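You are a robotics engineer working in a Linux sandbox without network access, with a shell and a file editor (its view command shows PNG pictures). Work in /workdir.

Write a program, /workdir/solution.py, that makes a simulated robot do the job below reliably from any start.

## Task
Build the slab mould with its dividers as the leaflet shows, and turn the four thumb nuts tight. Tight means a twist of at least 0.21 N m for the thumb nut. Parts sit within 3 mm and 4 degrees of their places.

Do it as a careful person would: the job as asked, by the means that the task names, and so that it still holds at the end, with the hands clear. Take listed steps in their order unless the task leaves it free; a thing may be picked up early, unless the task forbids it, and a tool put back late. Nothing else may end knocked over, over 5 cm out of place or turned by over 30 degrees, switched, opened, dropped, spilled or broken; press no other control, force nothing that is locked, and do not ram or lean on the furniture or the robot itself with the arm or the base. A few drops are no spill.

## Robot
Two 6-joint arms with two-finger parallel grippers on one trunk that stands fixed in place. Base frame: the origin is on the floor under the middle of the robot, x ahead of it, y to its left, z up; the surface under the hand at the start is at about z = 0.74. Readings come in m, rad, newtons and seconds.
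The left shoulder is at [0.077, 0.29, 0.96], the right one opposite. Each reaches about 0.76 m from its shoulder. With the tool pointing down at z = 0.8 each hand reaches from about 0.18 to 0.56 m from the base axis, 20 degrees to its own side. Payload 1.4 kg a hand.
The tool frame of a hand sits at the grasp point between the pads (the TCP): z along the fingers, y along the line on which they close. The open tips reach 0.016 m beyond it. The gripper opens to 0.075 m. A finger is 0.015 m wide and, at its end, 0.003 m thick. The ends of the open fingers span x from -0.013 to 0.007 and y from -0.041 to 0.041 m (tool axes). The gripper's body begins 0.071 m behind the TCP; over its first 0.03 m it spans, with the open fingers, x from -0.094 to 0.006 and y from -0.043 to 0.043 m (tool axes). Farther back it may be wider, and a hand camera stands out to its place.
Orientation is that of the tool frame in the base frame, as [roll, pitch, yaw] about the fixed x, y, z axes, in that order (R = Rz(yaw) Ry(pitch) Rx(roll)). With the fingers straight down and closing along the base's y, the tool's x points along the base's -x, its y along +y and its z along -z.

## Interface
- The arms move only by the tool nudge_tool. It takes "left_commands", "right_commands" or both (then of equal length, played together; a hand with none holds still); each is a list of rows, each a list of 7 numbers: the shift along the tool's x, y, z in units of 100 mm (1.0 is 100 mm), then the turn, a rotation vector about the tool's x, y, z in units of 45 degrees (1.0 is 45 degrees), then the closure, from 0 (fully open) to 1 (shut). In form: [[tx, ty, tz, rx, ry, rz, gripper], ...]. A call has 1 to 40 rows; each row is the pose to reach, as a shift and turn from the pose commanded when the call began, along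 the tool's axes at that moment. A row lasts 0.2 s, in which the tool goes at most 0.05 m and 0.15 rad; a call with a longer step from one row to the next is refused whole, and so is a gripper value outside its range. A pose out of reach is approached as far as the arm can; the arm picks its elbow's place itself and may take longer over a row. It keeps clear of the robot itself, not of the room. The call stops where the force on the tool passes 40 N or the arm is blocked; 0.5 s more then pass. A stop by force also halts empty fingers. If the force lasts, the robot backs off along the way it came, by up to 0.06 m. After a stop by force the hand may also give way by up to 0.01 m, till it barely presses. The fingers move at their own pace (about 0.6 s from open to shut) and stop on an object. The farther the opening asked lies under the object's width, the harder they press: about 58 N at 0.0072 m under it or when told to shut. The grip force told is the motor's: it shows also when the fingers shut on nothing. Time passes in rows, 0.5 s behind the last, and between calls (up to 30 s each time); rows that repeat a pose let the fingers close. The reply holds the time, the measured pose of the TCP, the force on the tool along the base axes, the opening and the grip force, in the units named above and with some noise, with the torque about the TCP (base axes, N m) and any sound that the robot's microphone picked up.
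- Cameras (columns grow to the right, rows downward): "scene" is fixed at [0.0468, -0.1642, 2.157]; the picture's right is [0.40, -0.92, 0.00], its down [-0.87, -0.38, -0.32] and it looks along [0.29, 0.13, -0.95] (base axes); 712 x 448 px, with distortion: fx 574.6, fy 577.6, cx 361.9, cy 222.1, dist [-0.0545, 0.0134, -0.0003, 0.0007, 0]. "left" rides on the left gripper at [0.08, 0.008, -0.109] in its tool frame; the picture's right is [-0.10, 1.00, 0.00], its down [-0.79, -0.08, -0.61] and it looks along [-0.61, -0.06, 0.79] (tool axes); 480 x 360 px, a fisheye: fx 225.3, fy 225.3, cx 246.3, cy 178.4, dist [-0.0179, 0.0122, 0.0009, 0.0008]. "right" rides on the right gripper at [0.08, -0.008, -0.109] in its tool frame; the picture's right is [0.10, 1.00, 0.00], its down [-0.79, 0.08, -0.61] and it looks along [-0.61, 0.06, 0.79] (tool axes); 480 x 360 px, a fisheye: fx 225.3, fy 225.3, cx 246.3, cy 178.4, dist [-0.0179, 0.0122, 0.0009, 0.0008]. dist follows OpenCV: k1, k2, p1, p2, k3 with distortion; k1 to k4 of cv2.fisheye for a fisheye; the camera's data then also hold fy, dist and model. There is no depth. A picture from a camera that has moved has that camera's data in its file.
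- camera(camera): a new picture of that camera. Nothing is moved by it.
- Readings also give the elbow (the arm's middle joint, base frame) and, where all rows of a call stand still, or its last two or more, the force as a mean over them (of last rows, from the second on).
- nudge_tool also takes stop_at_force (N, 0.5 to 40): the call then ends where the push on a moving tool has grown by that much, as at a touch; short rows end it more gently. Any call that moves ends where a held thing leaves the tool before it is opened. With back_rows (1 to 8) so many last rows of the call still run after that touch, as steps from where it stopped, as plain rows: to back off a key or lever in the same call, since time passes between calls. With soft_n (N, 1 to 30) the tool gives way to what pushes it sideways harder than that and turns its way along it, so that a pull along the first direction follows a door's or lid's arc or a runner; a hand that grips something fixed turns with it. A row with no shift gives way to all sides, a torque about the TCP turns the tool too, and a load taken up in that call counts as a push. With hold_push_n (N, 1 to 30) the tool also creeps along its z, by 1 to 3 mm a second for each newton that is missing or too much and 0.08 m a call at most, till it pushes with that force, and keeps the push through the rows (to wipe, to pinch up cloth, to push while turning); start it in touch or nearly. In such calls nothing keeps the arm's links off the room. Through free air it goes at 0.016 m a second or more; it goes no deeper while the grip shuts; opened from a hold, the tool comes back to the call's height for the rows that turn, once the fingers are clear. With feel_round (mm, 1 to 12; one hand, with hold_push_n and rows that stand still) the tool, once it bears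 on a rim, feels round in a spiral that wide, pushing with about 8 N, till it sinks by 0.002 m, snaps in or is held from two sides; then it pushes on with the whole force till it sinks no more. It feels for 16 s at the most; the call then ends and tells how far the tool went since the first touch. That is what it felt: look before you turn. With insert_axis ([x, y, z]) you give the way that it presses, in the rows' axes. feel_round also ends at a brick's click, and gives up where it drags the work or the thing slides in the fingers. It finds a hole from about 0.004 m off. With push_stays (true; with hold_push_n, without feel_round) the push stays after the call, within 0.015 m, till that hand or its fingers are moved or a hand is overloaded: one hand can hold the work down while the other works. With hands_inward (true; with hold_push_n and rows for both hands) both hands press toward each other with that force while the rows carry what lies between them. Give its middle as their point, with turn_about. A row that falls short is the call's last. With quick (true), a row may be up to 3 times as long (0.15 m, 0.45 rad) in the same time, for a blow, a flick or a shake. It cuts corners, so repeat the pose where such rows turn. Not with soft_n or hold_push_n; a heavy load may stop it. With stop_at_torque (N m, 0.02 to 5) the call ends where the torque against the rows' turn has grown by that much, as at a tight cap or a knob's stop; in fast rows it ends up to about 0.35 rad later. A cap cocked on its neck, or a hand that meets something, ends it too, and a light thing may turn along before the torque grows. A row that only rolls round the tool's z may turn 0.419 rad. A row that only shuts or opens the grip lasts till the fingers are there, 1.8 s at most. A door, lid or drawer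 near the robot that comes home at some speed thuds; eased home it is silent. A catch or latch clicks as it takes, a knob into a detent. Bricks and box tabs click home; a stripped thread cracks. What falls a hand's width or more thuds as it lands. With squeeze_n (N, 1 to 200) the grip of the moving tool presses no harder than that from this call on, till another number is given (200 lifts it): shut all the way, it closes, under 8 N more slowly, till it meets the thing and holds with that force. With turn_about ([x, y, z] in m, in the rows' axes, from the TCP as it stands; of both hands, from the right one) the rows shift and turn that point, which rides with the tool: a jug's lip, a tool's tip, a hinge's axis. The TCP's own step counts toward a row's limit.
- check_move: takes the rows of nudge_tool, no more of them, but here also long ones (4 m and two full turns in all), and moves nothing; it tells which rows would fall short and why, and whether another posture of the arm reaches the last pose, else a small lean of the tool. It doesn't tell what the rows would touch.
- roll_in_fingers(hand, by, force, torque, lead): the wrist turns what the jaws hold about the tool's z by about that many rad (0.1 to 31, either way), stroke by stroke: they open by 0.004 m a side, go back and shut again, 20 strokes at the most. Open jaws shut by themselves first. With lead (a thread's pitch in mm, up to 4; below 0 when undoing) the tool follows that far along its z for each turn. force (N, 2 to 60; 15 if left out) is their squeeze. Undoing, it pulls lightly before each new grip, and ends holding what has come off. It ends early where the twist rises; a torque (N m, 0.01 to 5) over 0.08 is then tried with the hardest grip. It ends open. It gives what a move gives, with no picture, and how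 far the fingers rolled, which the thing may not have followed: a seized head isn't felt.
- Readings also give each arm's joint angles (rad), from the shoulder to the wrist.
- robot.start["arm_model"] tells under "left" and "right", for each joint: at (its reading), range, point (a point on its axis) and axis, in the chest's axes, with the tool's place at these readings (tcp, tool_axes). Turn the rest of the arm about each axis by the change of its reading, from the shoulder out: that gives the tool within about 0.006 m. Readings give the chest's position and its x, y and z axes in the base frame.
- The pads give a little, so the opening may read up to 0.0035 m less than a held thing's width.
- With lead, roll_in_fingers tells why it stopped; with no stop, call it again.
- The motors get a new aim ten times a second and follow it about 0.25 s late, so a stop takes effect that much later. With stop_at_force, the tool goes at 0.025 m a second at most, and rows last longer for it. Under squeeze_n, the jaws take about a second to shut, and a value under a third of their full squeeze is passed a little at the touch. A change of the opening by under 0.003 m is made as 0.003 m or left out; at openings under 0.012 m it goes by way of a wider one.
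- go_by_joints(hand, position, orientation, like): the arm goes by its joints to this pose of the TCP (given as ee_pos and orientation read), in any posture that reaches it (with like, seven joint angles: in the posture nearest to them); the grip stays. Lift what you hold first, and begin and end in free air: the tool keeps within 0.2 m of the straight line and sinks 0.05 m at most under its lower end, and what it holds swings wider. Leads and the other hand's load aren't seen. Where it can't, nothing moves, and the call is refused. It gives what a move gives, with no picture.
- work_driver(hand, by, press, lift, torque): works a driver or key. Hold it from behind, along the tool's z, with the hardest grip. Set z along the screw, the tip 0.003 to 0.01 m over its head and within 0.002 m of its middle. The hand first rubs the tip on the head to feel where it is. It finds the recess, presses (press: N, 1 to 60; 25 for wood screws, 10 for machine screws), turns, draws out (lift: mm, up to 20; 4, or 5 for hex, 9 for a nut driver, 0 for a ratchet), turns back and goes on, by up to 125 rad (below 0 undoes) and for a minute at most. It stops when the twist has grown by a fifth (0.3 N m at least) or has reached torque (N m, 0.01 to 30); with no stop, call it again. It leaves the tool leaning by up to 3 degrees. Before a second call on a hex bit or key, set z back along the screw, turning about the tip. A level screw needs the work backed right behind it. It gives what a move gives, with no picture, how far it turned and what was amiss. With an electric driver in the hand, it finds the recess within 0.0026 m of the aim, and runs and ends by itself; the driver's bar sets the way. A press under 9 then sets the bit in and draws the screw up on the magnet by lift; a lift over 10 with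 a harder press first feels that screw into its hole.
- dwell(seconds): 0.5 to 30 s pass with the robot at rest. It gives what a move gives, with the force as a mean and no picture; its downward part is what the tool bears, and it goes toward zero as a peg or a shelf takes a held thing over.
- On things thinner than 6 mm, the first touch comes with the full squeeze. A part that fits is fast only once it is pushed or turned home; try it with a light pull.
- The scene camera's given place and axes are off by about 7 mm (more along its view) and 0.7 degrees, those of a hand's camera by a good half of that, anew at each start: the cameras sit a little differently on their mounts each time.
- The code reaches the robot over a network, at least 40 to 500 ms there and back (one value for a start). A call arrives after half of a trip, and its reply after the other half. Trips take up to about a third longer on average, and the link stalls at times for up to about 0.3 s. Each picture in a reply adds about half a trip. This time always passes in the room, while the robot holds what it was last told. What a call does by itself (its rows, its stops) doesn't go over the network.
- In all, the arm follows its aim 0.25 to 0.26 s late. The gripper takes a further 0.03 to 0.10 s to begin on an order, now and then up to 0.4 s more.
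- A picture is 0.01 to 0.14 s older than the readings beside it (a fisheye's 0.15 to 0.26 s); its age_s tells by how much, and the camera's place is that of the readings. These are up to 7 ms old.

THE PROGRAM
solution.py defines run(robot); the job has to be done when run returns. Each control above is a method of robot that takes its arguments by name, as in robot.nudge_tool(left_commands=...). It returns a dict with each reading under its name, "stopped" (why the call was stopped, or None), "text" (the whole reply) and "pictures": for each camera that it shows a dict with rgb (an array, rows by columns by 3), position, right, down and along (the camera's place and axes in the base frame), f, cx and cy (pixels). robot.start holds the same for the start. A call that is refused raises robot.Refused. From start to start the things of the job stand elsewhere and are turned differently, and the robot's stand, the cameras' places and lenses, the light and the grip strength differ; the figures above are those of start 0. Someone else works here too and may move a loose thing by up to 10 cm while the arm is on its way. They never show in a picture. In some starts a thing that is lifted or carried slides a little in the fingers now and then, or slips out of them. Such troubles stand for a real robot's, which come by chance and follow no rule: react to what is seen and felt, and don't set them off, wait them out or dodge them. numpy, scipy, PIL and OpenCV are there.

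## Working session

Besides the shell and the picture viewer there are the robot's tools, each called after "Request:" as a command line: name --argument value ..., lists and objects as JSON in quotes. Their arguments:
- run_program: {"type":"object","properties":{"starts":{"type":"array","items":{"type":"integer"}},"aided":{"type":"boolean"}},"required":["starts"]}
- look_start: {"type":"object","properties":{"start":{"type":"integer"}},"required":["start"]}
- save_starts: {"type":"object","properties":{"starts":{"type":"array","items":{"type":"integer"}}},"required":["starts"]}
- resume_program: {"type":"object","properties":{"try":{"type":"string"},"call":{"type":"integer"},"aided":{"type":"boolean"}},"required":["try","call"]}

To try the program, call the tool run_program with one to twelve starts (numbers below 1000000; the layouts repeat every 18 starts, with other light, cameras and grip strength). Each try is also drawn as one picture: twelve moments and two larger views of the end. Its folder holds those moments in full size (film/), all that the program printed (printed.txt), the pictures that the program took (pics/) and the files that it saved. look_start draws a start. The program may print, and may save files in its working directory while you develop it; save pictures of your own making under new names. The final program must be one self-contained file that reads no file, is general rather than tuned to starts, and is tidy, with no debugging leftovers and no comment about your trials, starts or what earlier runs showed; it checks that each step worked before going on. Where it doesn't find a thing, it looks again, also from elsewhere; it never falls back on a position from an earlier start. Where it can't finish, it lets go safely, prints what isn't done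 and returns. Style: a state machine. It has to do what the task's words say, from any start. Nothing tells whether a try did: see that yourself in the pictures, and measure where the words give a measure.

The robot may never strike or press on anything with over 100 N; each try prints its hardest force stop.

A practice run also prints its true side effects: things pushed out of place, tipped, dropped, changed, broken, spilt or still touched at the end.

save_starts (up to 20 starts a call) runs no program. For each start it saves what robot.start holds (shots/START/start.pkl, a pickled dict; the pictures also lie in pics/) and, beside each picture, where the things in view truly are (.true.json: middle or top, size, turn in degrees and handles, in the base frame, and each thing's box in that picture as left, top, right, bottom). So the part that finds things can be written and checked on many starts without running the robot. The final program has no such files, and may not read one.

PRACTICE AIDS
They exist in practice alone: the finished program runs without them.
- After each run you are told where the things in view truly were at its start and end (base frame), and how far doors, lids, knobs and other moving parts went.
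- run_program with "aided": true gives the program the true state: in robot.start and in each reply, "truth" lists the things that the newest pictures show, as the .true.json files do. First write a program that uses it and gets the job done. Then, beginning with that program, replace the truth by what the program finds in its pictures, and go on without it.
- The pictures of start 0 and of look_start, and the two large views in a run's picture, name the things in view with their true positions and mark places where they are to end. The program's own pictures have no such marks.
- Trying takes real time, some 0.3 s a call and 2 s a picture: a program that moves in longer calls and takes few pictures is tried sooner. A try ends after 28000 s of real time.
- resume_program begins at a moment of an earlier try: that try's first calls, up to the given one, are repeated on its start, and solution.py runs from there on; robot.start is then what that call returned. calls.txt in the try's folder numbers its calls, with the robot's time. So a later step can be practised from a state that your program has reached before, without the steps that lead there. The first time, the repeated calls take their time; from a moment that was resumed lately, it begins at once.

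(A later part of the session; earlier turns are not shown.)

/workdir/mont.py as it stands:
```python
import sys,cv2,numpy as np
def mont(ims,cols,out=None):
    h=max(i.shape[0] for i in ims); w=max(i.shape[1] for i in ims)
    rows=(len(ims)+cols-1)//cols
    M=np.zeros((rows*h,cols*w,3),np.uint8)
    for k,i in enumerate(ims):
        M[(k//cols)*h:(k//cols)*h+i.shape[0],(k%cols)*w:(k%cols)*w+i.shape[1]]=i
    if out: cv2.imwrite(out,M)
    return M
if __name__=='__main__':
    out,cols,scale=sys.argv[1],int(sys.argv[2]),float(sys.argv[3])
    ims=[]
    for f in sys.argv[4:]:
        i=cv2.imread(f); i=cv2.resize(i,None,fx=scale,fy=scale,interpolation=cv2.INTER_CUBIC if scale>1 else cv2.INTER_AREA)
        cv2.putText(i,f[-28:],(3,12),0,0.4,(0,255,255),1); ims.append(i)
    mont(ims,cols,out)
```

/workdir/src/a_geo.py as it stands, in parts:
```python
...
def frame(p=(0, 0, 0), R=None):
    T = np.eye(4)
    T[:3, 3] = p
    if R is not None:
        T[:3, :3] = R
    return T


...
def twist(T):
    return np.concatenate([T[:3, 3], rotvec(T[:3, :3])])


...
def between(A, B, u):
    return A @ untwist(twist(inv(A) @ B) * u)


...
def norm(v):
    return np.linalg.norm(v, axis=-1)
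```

View /workdir/v/a.png

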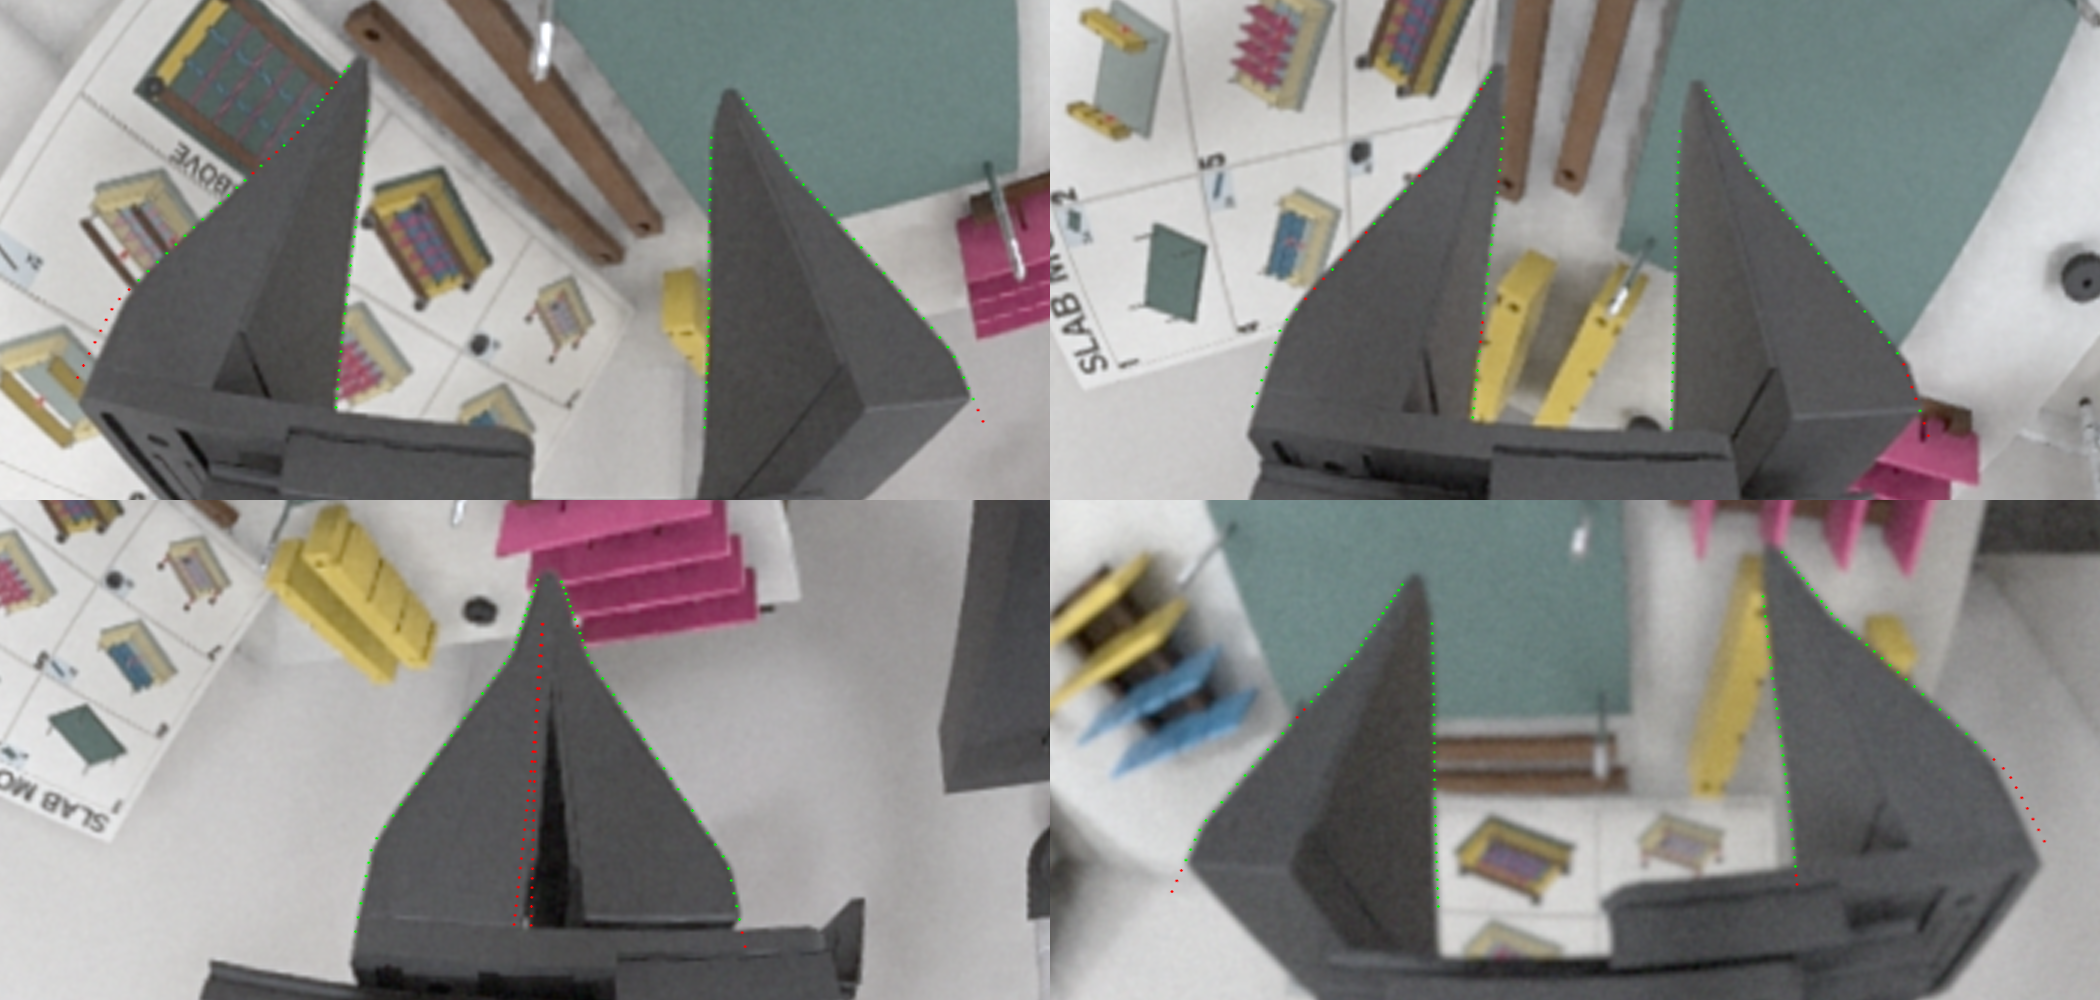

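```bash
cd /workdir; cat > src/d_kin.py <<'E'
# ---------------------------------------------------------------- the arms' geometry

SIDES = {"left": 1, "right": -1}
SHOULDER, UPPER_ARM, FOREARM, WRIST_LINK = 0.02, 0.264, 0.2523, 0.074
WRIST_TO_TCP = np.array([0.044, 0, 0.1664])
LINKS = np.array([[0, 0, 0], [SHOULDER, 0, 0], [0, 0, UPPER_ARM], [0, 0, FOREARM], [0, 0, WRIST_LINK], [0, 0, 0]])
AXES = np.array([Z, Y, Y, Y, -X, Z])
# Swivel, shoulder, elbow (0 when straight), wrist pitch, wrist lean and roll.
JOINT_LOW = np.array([-2.0, -1.5, 0.16, -1.29, -1.53, -2.055])
JOINT_HIGH = np.array([2.0, 2.05, 2.8, 1.772, 1.53, 2.055])


def forward(root, q):
    """The frames of the six joints and of the tool, for any number of postures."""
    q = np.asarray(q, float)
    T = np.broadcast_to(root, q.shape[:-1] + (4, 4))
    frames = []
    for i in range(6):
        K = np.cross(np.eye(3), AXES[i])
        step = np.zeros(q.shape[:-1] + (4, 4)) + frame(LINKS[i])
        step[..., :3, :3] += np.sin(q[..., i, None, None]) * K + (1 - np.cos(q[..., i, None, None])) * K @ K
        T = T @ step
        frames.append(T)
    return np.stack(frames + [T @ frame(WRIST_TO_TCP)], -3)


def backward(root, T):
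    """The posture for each tool pose; beyond reach the elbow angle goes below zero."""
    T = inv(root) @ T
    R = T[..., :3, :3]
    wrist = T[..., :3, 3] - R @ WRIST_TO_TCP
    swivel = np.arctan2(wrist[..., 1], wrist[..., 0])
    c, s = np.cos(swivel)[..., None], np.sin(swivel)[..., None]
    out, side, up = c * R[..., 0, :] + s * R[..., 1, :], c * R[..., 1, :] - s * R[..., 0, :], R[..., 2, :]
    pitch = np.arctan2(out[..., 2], -up[..., 2])
    u = np.hypot(wrist[..., 0], wrist[..., 1]) - SHOULDER - WRIST_LINK * np.sin(pitch)
    v = wrist[..., 2] + WRIST_LINK * np.cos(pitch)
    cosine = (u * u + v * v - UPPER_ARM ** 2 - FOREARM ** 2) / (2 * UPPER_ARM * FOREARM)
    bend = np.arccos(np.clip(cosine, -1, 1))
    shoulder = np.arctan2(u, v) - np.arctan2(FOREARM * np.sin(bend), UPPER_ARM + FOREARM * np.cos(bend))
    ahead = -np.cos(pitch)[..., None] * out - np.sin(pitch)[..., None] * up
    return np.stack([swivel, shoulder, bend - np.sqrt(2 * np.maximum(cosine - 1, 0)), np.pi - pitch - shoulder - bend,
                     np.arcsin(np.clip(side[..., 2], -1, 1)), np.arctan2(-ahead[..., 1], ahead[..., 0])], -1)


def gravity_load(frames):
    """The torque that the arm's own weight puts on each joint."""
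    origins = frames[..., :6, :3, 3]
    axes = np.einsum("...jab,jb->...ja", frames[..., :6, :3, :3], AXES)
    hand = frames[..., 6, :3, 3] + frames[..., 6, :3, :3] @ np.array([-0.035, 0, -0.09])
    load = 0
    for mass, centre, carried_by in ((1.5, origins[..., 2, :], 2), (0.9, origins[..., 3, :], 3),
                                     (0.4, origins[..., 4, :], 4), (0.9, hand, 6)):
        torque = np.sum(np.cross(centre[..., None, :] - origins, -9.81 * mass * Z) * axes, -1)
        load = load + torque * (np.arange(6) < carried_by)
    return load


def read_pose(reply, hand):
    return frame(reply[hand + "_ee_pos"], Rotation.from_euler("xyz", reply[hand + "_orientation"]).as_matrix())
E
cat > solution.py <<'E'
import sys; sys.path.insert(0,'/workdir')
from dev import *
def run(robot):
    h='right'; root=frame((0.06,-0.3,0.96)); r=robot.start; aim=[read_pose(r,h)]; log=[]
    def rows(Ts,tag,**kw):
        L=[list(twist(inv(aim[0])@T)*np.r_[[10]*3,[4/np.pi]*3])+[0] for T in Ts]
        r=robot.nudge_tool(right_commands=L,**kw); aim[0]=Ts[-1]
        log.append((tag,Ts[-1],read_pose(r,h),r['t'],r['right_wrist_force'],r['right_ft_torque'],r['right_joint angles'])); return r
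    def line(T,tag,v=0.03,hold=1):
        d=twist(inv(aim[0])@T); n=int(max(norm(d[:3])/v,norm(d[3:])/0.12))+1
        return rows([between(aim[0],T,k/n) for k in range(1,n+1)]+[T]*hold,tag)
    R0=np.diag([-1.,1,-1]); rng=np.random.default_rng(0)
    T0=frame((0.42,-0.1,0.88),rot(Z*1.2)@rot(-Y*0.3)@R0); line(T0,'go'); q0=backward(root,T0)
    F=lambda q:forward(root,q)[-1]
    for k in list(range(1,9))+list(range(7,-9,-1))+list(range(-7,1)): rows([F(q0+k*0.003)]*2,'ramp')
    for k in range(2): rows([aim[0]]*10,'wait')
    for k in range(6):
        line(F(q0+rng.normal(size=6)*0.04),'away'); line(T0,'back')
    for k in range(5):
        line(F(q0+rng.normal(size=6)*0.04),'away'); line(T0,'back')
        rows([F(q0+0.022*(1-j/12)*(-1)**j) for j in range(12) for _ in range(2)]+[T0],'dither')
    for k in range(5):
        line(F(q0+rng.normal(size=6)*0.04),'away'); line(T0,'back')
        rows([F(q0+0.03*(1-j/12)*(-1)**j) for j in range(12)]+[T0],'dither1')
    pickle.dump(log,open('log.pkl','wb'))
E
```

```text
(no output)
```

Request:
run_program --starts '[13]' --aided true

```text
start 13: the program crashed; ended at 92 s after 65 calls; force stops 0; side effects: none; picture: runs/008_start13/film.png
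truly, at the start (base frame, m): slab mould base middle [0.453, -0.007, 0.784], turned -88.0 degrees; grooved end wall middle [0.498, 0.25, 0.762], turned -90.0 degrees; side wall middle [0.351, -0.303, 0.768], turned -87.0 degrees; long divider middle [0.44, -0.297, 0.768], turned -87.0 degrees; clamp bar middle [0.582, -0.006, 0.746], turned -87.0 degrees; grooved end wall middle [0.576, 0.245, 0.762], turned -81.0 degrees; side wall middle [0.395, -0.3, 0.768], turned -87.0 degrees; long divider middle [0.485, -0.295, 0.768], turned -87.0 degrees; clamp bar middle [0.628, 0.0, 0.746], turned -90.0 degrees; short divider middle [0.348, 0.284, 0.768], turned -5.0 degrees; short divider middle [0.345, 0.244, 0.768], turned -5.0 degrees; short divider middle [0.341, 0.204, 0.768], turned -5.0 degrees; short divider middle [0.338, 0.164, 0.768], turned -5.0 degrees; thumb nut middle [0.452, 0.318, 0.748], turned -92.0 degrees; thumb nut middle [0.273, -0.008, 0.748], turned -25.0 degrees; thumb nut middle [0.296, -0.224, 0.748], turned -173.0 degrees
truly, at the end (base frame, m): slab mould base middle [0.453, -0.007, 0.784], turned -88.0 degrees; grooved end wall middle [0.498, 0.25, 0.762], turned -90.0 degrees; side wall middle [0.351, -0.303, 0.768], turned -87.0 degrees; long divider middle [0.44, -0.297, 0.768], turned -87.0 degrees; clamp bar middle [0.582, -0.006, 0.746], turned -87.0 degrees; grooved end wall middle [0.576, 0.245, 0.762], turned -81.0 degrees; side wall middle [0.395, -0.3, 0.768], turned -87.0 degrees; long divider middle [0.485, -0.295, 0.768], turned -87.0 degrees; clamp bar middle [0.628, 0.0, 0.746], turned -90.0 degrees; short divider middle [0.348, 0.284, 0.768], turned -5.0 degrees; short divider middle [0.345, 0.244, 0.768], turned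 -5.0 degrees; short divider middle [0.341, 0.204, 0.768], turned -5.0 degrees; short divider middle [0.338, 0.164, 0.768], turned -5.0 degrees; thumb nut middle [0.452, 0.318, 0.748], turned -92.0 degrees; thumb nut middle [0.273, -0.008, 0.748], turned -25.0 degrees; thumb nut middle [0.296, -0.224, 0.748], turned -173.0 degrees
Traceback (most recent call last):
  File "solution.py", line 24, in run
    rows([F(q0+0.03*(1-j/12)*(-1)**j) for j in range(12)]+[T0],'dither1')
    ~~~~^^^^^^^^^^^^^^^^^^^^^^^^^^^^^^^^^^^^^^^^^^^^^^^^^^^^^^^^^^^^^^^^^
  File "solution.py", line 7, in rows
    r=robot.nudge_tool(right_commands=L,**kw); aim[0]=Ts[-1]
Refused: row 2 steps farther than a row can; nothing moved
```

```bash
cd /workdir; cat > t7.py <<'E'
from dev import *
np.set_printoptions(linewidth=200,suppress=True)
log=pickle.load(open(sorted(glob.glob('runs/*/log.pkl'))[-1],'rb')); root=frame((0.06,-0.3,0.96)); q0=backward(root,log[0][1])
for tag,A,M,t,F,Tq,_ in log:
    if tag=='away': continue
    qa,qm=backward(root,A),backward(root,M)
    print(tag,((qa-q0)*1e3).round()[0],((qm-q0)*1e3).round(),((M-A)[:3,3]*1e3).round(1),F if tag!='ramp' else '')
E
python3 t7.py
```

```text
Traceback (most recent call last):
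  File "/workdir/t7.py", line 3, in <module>
    log=pickle.load(open(sorted(glob.glob('runs/*/log.pkl'))[-1],'rb')); root=frame((0.06,-0.3,0.96)); q0=backward(root,log[0][1])
                         ~~~~~~~~~~~~~~~~~~~~~~~~~~~~~~~~~~~^^^^
IndexError: list index out of range
```

```bash
cd /workdir; ls; ls runs; wc -l src/*.py; cat solution.py; cat t7.py
```

```text
K.pkl
__pycache__
cal0.pkl
cal1.pkl
cal2.pkl
cam.py
dev.py
dims.py
lib.py
mont.py
pics
runs
shots
solution.py
src
start0
t1.py
t2.py
t3.py
t4.py
t5.py
t6.py
t7.py
tex.py
tr.py
tri.py
v
002_start1
003_start0
004_start0
005_start13
005_start3
006_start13
007_start3
008_start13
   82 src/a_geo.py
   89 src/b_kit.py
   41 src/b_shapes.py
  286 src/c_vision.py
   60 src/d_kin.py
  558 total
import sys; sys.path.insert(0,'/workdir')
from dev import *
def run(robot):
    h='right'; root=frame((0.06,-0.3,0.96)); r=robot.start; aim=[read_pose(r,h)]; log=[]
    def rows(Ts,tag,**kw):
        L=[list(twist(inv(aim[0])@T)*np.r_[[10]*3,[4/np.pi]*3])+[0] for T in Ts]
        r=robot.nudge_tool(right_commands=L,**kw); aim[0]=Ts[-1]
        log.append((tag,Ts[-1],read_pose(r,h),r['t'],r['right_wrist_force'],r['right_ft_torque'],r['right_joint angles'])); return r
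    def line(T,tag,v=0.03,hold=1):
        d=twist(inv(aim[0])@T); n=int(max(norm(d[:3])/v,norm(d[3:])/0.12))+1
        return rows([between(aim[0],T,k/n) for k in range(1,n+1)]+[T]*hold,tag)
    R0=np.diag([-1.,1,-1]); rng=np.random.default_rng(0)
    T0=frame((0.42,-0.1,0.88),rot(Z*1.2)@rot(-Y*0.3)@R0); line(T0,'go'); q0=backward(root,T0)
    F=lambda q:forward(root,q)[-1]
    for k in list(range(1,9))+list(range(7,-9,-1))+list(range(-7,1)): rows([F(q0+k*0.003)]*2,'ramp')
    for k in range(2): rows([aim[0]]*10,'wait')
    for k in range(6):
        line(F(q0+rng.normal(size=6)*0.04),'away'); line(T0,'back')
    for k in range(5):
        line(F(q0+rng.normal(size=6)*0.04),'away'); line(T0,'back')
        rows([F(q0+0.022*(1-j/12)*(-1)**j) for j in range(12) for _ in range(2)]+[T0],'dither')
    for k in range(5):
        line(F(q0+rng.normal(size=6)*0.04),'away'); line(T0,'back')
        rows([F(q0+0.03*(1-j/12)*(-1)**j) for j in range(12)]+[T0],'dither1')
    pickle.dump(log,open('log.pkl','wb'))
from dev import *
np.set_printoptions(linewidth=200,suppress=True)
log=pickle.load(open(sorted(glob.glob('runs/*/log.pkl'))[-1],'rb')); root=frame((0.06,-0.3,0.96)); q0=backward(root,log[0][1])
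for tag,A,M,t,F,Tq,_ in log:
    if tag=='away': continue
    qa,qm=backward(root,A),backward(root,M)
    print(tag,((qa-q0)*1e3).round()[0],((qm-q0)*1e3).round(),((M-A)[:3,3]*1e3).round(1),F if tag!='ramp' else '')
```

```bash
cd /workdir; cat src/a_geo.py src/b_shapes.py src/b_kit.py src/d_kin.py
```

```text
import itertools

import cv2
import numpy as np
from scipy.spatial.transform import Rotation

MM = 1e-3
DEG = np.pi / 180
TABLE = 0.74
X, Y, Z = np.eye(3)


# ---------------------------------------------------------------- rigid motions

def rot(vector):
    return cv2.Rodrigues(np.asarray(vector, float))[0]


def rotvec(R):
    return Rotation.from_matrix(R).as_rotvec()


def frame(p=(0, 0, 0), R=None):
    T = np.eye(4)
    T[:3, 3] = p
    if R is not None:
        T[:3, :3] = R
    return T


def planar(x, y, z, yaw):
    return frame((x, y, z), rot(Z * yaw))


def inv(T):
    return frame(-T[:3, :3].T @ T[:3, 3], T[:3, :3].T)


def apply(T, points):
    return np.asarray(points) @ T[:3, :3].T + T[:3, 3]


def twist(T):
    return np.concatenate([T[:3, 3], rotvec(T[:3, :3])])


def untwist(v):
    return frame(v[:3], rot(v[3:]))


def shifted(T, shift):
    return frame(shift) @ T


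def turned(T, vector, about):
    R = rot(vector)
    return frame(about - R @ about, R) @ T


def between(A, B, u):
    return A @ untwist(twist(inv(A) @ B) * u)


def yaw_of(T):
    return np.arctan2(T[1, 0], T[0, 0])


def tilt_of(T):
    return np.arccos(np.clip(T[2, 2], -1, 1))


def wrap(angle, period=2 * np.pi):
    return (angle + period / 2) % period - period / 2


def unit(v):
    v = np.asarray(v, float)
    return v / np.maximum(np.linalg.norm(v, axis=-1, keepdims=True), 1e-12)


def norm(v):
    return np.linalg.norm(v, axis=-1)
# ---------------------------------------------------------------- the kit (sizes in mm)

class Shape:
    """Points along a part's edges with the normals of the faces that meet there, and boxes that fill it."""

    def __init__(self, name, colour, size):
        self.name, self.colour, self.size = name, colour, np.array(size) * MM
        self.points, self.tangent, self.face_a, self.face_b = (np.zeros((0, 3)) for _ in range(4))
        self.boxes = np.zeros((0, 2, 3))

    def edge(self, p, q, a, b, step=3.0):
        p, q = np.array(p, float), np.array(q, float)
        n = max(1, int(norm(q - p) / step + 0.13))
        self.points = np.vstack([self.points, (p + np.outer((np.arange(n) + 0.5) / n, q - p)) * MM])
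        self.tangent = np.vstack([self.tangent, np.tile(unit(q - p), (n, 1))])
        self.face_a = np.vstack([self.face_a, np.tile(unit(a), (n, 1))])
        self.face_b = np.vstack([self.face_b, np.tile(unit(b), (n, 1))])

    def prism(self, outline, u, v, w, low, high, rims=True, uprights=True):
        """The outline runs anticlockwise in the axes u, v; it is drawn out along w."""
        corners = [a * u + b * v for a, b in outline]
        sides = list(zip(corners, corners[1:] + corners[:1]))
        out = [unit(((q - p) @ v) * u - ((q - p) @ u) * v) for p, q in sides]
        for i, (p, q) in enumerate(sides):
            if rims:
                self.edge(p + low * w, q + low * w, out[i], -w)
                self.edge(p + high * w, q + high * w, out[i], w)
            if uprights and out[i - 1] @ (q - p) < 0:
                self.edge(p + low * w, p + high * w, out[i - 1], out[i])

    def hole(self, x, y, z, radius):
        ring = [np.array([a, b, z]) for a, b in circle(radius, x, y, 12)]
        for p, q in zip(ring, ring[1:] + ring[:1]):
            self.edge(p, q, Z + 0.45 * unit(np.cross(Z, q - p)), Z - 0.45 * unit(np.cross(Z, q - p)))

    def box(self, x0, x1, y0, y1, z0, z1):
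        self.boxes = np.vstack([self.boxes, [np.sort([[x0, y0, z0], [x1, y1, z1]], axis=0) * MM]])

    def block(self, x0, x1, y0, y1, z0, z1):
        self.prism([(x0, y0), (x1, y0), (x1, y1), (x0, y1)], X, Y, Z, z0, z1)
        self.box(x0, x1, y0, y1, z0, z1)
LENS_CIRCLE = 246
K = dict(plate=14.0, foot=2.0, stud_x=112.0, stud_y=74.0, wide_x=74.0, wide=8.6, narrow_x=24.0, narrow=4.6,
         groove=4.8, slot_x1=20.0, slot_x2=60.0, slot=4.6, slot_depth=23.0, chamfer=2.0, wall_t=23.0, height=45.0,
         base_l=262.0, base_w=190.0, wall_l=176.0, long_l=205.0, short_l=139.0, side_t=8.0, thin=4.0,
         bar_l=248.0, bar_w=18.0, bar_h=12.0, nut_r=14.3, nut_h=16.0, sslot_x=24.0, sslot=4.6, sslot_depth=23.0,
         hole_x=74.0, hole_y=-2.5, hole_r=3.3, hole_z=1.7, bar_hole=112.0, bar_r=3.3,
         rack_h=18.0, sr_x=56.0, sr_y=76.0, lr_x=48.0, lr_y0=-83.5, lr_y1=83.5, rail=16.0,
         fx0=7., fy0=2., fz0=11., fx1=7., fy1=7., fz1=-14., fx2=8., fy2=22., fz2=-58., fx3=8., fy3=23., fz3=-68.,
         ix0=0., iz0=10., iy0=0., ix1=-8., iz1=4., iy1=0., ix2=-20., iz2=-8., iy2=0., ix3=-40., iz3=-42., iy3=0.)


def circle(radius, x=0.0, y=0.0, n=20):
    return [(x + radius * np.cos(a), y + radius * np.sin(a)) for a in np.arange(n) * 2 * np.pi / n]


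def make_kit(K):
    k = type("K", (), K)
    base = Shape("base", "green", (k.base_l, k.base_w, k.plate))
    base.block(-k.base_l / 2, k.base_l / 2, -k.base_w / 2, k.base_w / 2, k.foot, k.plate)
    for sx, sy in itertools.product((-1, 1), repeat=2):
        base.box(sx * k.stud_x - 3, sx * k.stud_x + 3, sy * k.stud_y - 3, sy * k.stud_y + 3, k.plate, 89)
    wall = Shape("end wall", "yellow", (k.wall_l, k.wall_t, k.height))
    h, t = k.wall_l / 2, k.wall_t / 2
    grooves = ((k.wide_x, k.wide), (k.narrow_x, k.narrow), (-k.narrow_x, k.narrow), (-k.wide_x, k.wide))
    for c in (0, k.chamfer):
        outline = [(-h, -t), (h, -t), (h, t)]
        for x, w in grooves:
            outline += [(x + w / 2 + c, t), (x + w / 2 + c, t - k.groove), (x - w / 2 - c, t - k.groove), (x - w / 2 - c, t)]
        wall.prism(outline + [(-h, t)], X, Y, Z, k.chamfer - c, k.height - k.chamfer + c, rims=c > 0, uprights=c == 0)
    last = h
    for x, w in grooves:
        wall.box(last, x + w / 2, t - k.groove, t, 0, k.height)
        last = x - w / 2
    wall.box(last, -h, t - k.groove, t, 0, k.height)
    wall.box(-h, h, -t, t - k.groove, 0, k.height)
    for s in (-1, 1):
        wall.hole(s * k.hole_x, k.hole_y, k.height - k.hole_z, k.hole_r)
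    side = Shape("side wall", "yellow", (k.long_l, k.side_t, k.height))
    side.block(-k.long_l / 2, k.long_l / 2, -k.side_t / 2, k.side_t / 2, 0, k.height)

    def comb(name, colour, length, slots, width, depth, up):
        s = Shape(name, colour, (length, k.thin, k.height))
        h, c, H, t = length / 2, k.chamfer, k.height, k.thin / 2
        outline = [(-h, 0), (h, 0), (h, H)]
        last = h
        flip = (lambda z: z) if up else (lambda z: H - z)
        for x in slots:
            a, b = x + width / 2, x - width / 2
            outline += [(a + c, H), (a, H - c), (a, H - depth), (b, H - depth), (b, H - c), (b - c, H)]
            s.box(last, a, -t, t, flip(H - depth), flip(H))
            last = b
        s.box(last, -h, -t, t, flip(H - depth), flip(H))
        s.box(-h, h, -t, t, flip(0), flip(H - depth))
        outline = [(x, flip(z)) for x, z in outline + [(-h, H)]]
        s.prism(outline if up else outline[::-1], X, Z, Y, -t, t)
        return s
    long = comb("long divider", "blue", k.long_l, (k.slot_x2, k.slot_x1, -k.slot_x1, -k.slot_x2), k.slot, k.slot_depth, True)
    short = comb("short divider", "pink", k.short_l, (k.sslot_x, -k.sslot_x), k.sslot, k.sslot_depth, False)
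    bar = Shape("clamp bar", "brown", (k.bar_l, k.bar_w, k.bar_h))
    bar.block(-k.bar_l / 2, k.bar_l / 2, -k.bar_w / 2, k.bar_w / 2, 0, k.bar_h)
    for s in (-1, 1):
        bar.hole(s * k.bar_hole, 0, k.bar_h - k.hole_z, k.bar_r)
    racks = []
    for name, x, y0, y1 in (("short rack", k.sr_x, -k.sr_y, k.sr_y), ("long rack", k.lr_x, k.lr_y0, k.lr_y1)):
        r = Shape(name, "brown", (2 * x, y1 - y0, k.rack_h))
        r.prism([(-x, 0), (x, 0), (x, k.rack_h), (x - k.rail, k.rack_h), (x - k.rail, 6), (k.rail - x, 6), (k.rail - x, k.rack_h), (-x, k.rack_h)], X, Z, Y, y0, y1)
        r.box(-x, x, y0, y1, 0, 6)
        for s in (-1, 1):
            r.box(s * x, s * (x - k.rail), y0, y1, 6, k.rack_h)
        racks.append(r)
    fingers = []
    for s in (-1, 1):
        f = Shape(f"finger{s}", "black", (1, 1, 1))
        outer = np.array([[K[f"f{a}{i}"] for a in "xyz"] for i in range(4)]) * [1, s, 1]
        inner = np.array([[K[f"i{a}{i}"] for a in "xyz"] for i in range(4)]) * [1, s, 1]
        for p, q in zip(outer, outer[1:]):
            f.edge(p, q, X, (-0.8, s, 0.6), 2.0)
        for p, q in zip(inner, inner[1:]):
            f.edge(p, q, (0.1, -s, 0), (-1, 0, 0.6), 2.0)
        f.hull = np.vstack([outer, inner, outer * [1, 0, 1]]) * MM
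        fingers.append(f)
    nut = Shape("thumb nut", "black", (2 * k.nut_r, 2 * k.nut_r, k.nut_h))
    nut.prism(circle(k.nut_r, n=28), X, Y, Z, 0, k.nut_h)
    for a, b in ((12.5, 5), (5, 12.5), (9.5, 9.5)):
        nut.box(-a, a, -b, b, 0, k.nut_h)
    return {s.name: s for s in (base, wall, side, long, short, bar, nut, *racks, *fingers)}


KIT = make_kit(K)
# ---------------------------------------------------------------- the arms' geometry

SIDES = {"left": 1, "right": -1}
SHOULDER, UPPER_ARM, FOREARM, WRIST_LINK = 0.02, 0.264, 0.2523, 0.074
WRIST_TO_TCP = np.array([0.044, 0, 0.1664])
LINKS = np.array([[0, 0, 0], [SHOULDER, 0, 0], [0, 0, UPPER_ARM], [0, 0, FOREARM], [0, 0, WRIST_LINK], [0, 0, 0]])
AXES = np.array([Z, Y, Y, Y, -X, Z])
# Swivel, shoulder, elbow (0 when straight), wrist pitch, wrist lean and roll.
JOINT_LOW = np.array([-2.0, -1.5, 0.16, -1.29, -1.53, -2.055])
JOINT_HIGH = np.array([2.0, 2.05, 2.8, 1.772, 1.53, 2.055])


def forward(root, q):
    """The frames of the six joints and of the tool, for any number of postures."""
    q = np.asarray(q, float)
    T = np.broadcast_to(root, q.shape[:-1] + (4, 4))
    frames = []
    for i in range(6):
        K = np.cross(np.eye(3), AXES[i])
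        step = np.zeros(q.shape[:-1] + (4, 4)) + frame(LINKS[i])
        step[..., :3, :3] += np.sin(q[..., i, None, None]) * K + (1 - np.cos(q[..., i, None, None])) * K @ K
        T = T @ step
        frames.append(T)
    return np.stack(frames + [T @ frame(WRIST_TO_TCP)], -3)


def backward(root, T):
    """The posture for each tool pose; beyond reach the elbow angle goes below zero."""
    T = inv(root) @ T
    R = T[..., :3, :3]
    wrist = T[..., :3, 3] - R @ WRIST_TO_TCP
    swivel = np.arctan2(wrist[..., 1], wrist[..., 0])
    c, s = np.cos(swivel)[..., None], np.sin(swivel)[..., None]
    out, side, up = c * R[..., 0, :] + s * R[..., 1, :], c * R[..., 1, :] - s * R[..., 0, :], R[..., 2, :]
    pitch = np.arctan2(out[..., 2], -up[..., 2])
    u = np.hypot(wrist[..., 0], wrist[..., 1]) - SHOULDER - WRIST_LINK * np.sin(pitch)
    v = wrist[..., 2] + WRIST_LINK * np.cos(pitch)
    cosine = (u * u + v * v - UPPER_ARM ** 2 - FOREARM ** 2) / (2 * UPPER_ARM * FOREARM)
    bend = np.arccos(np.clip(cosine, -1, 1))
    shoulder = np.arctan2(u, v) - np.arctan2(FOREARM * np.sin(bend), UPPER_ARM + FOREARM * np.cos(bend))
    ahead = -np.cos(pitch)[..., None] * out - np.sin(pitch)[..., None] * up
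    return np.stack([swivel, shoulder, bend - np.sqrt(2 * np.maximum(cosine - 1, 0)), np.pi - pitch - shoulder - bend,
                     np.arcsin(np.clip(side[..., 2], -1, 1)), np.arctan2(-ahead[..., 1], ahead[..., 0])], -1)


def gravity_load(frames):
    """The torque that the arm's own weight puts on each joint."""
    origins = frames[..., :6, :3, 3]
    axes = np.einsum("...jab,jb->...ja", frames[..., :6, :3, :3], AXES)
    hand = frames[..., 6, :3, 3] + frames[..., 6, :3, :3] @ np.array([-0.035, 0, -0.09])
    load = 0
    for mass, centre, carried_by in ((1.5, origins[..., 2, :], 2), (0.9, origins[..., 3, :], 3),
                                     (0.4, origins[..., 4, :], 4), (0.9, hand, 6)):
        torque = np.sum(np.cross(centre[..., None, :] - origins, -9.81 * mass * Z) * axes, -1)
        load = load + torque * (np.arange(6) < carried_by)
    return load


def read_pose(reply, hand):
    return frame(reply[hand + "_ee_pos"], Rotation.from_euler("xyz", reply[hand + "_orientation"]).as_matrix())
```

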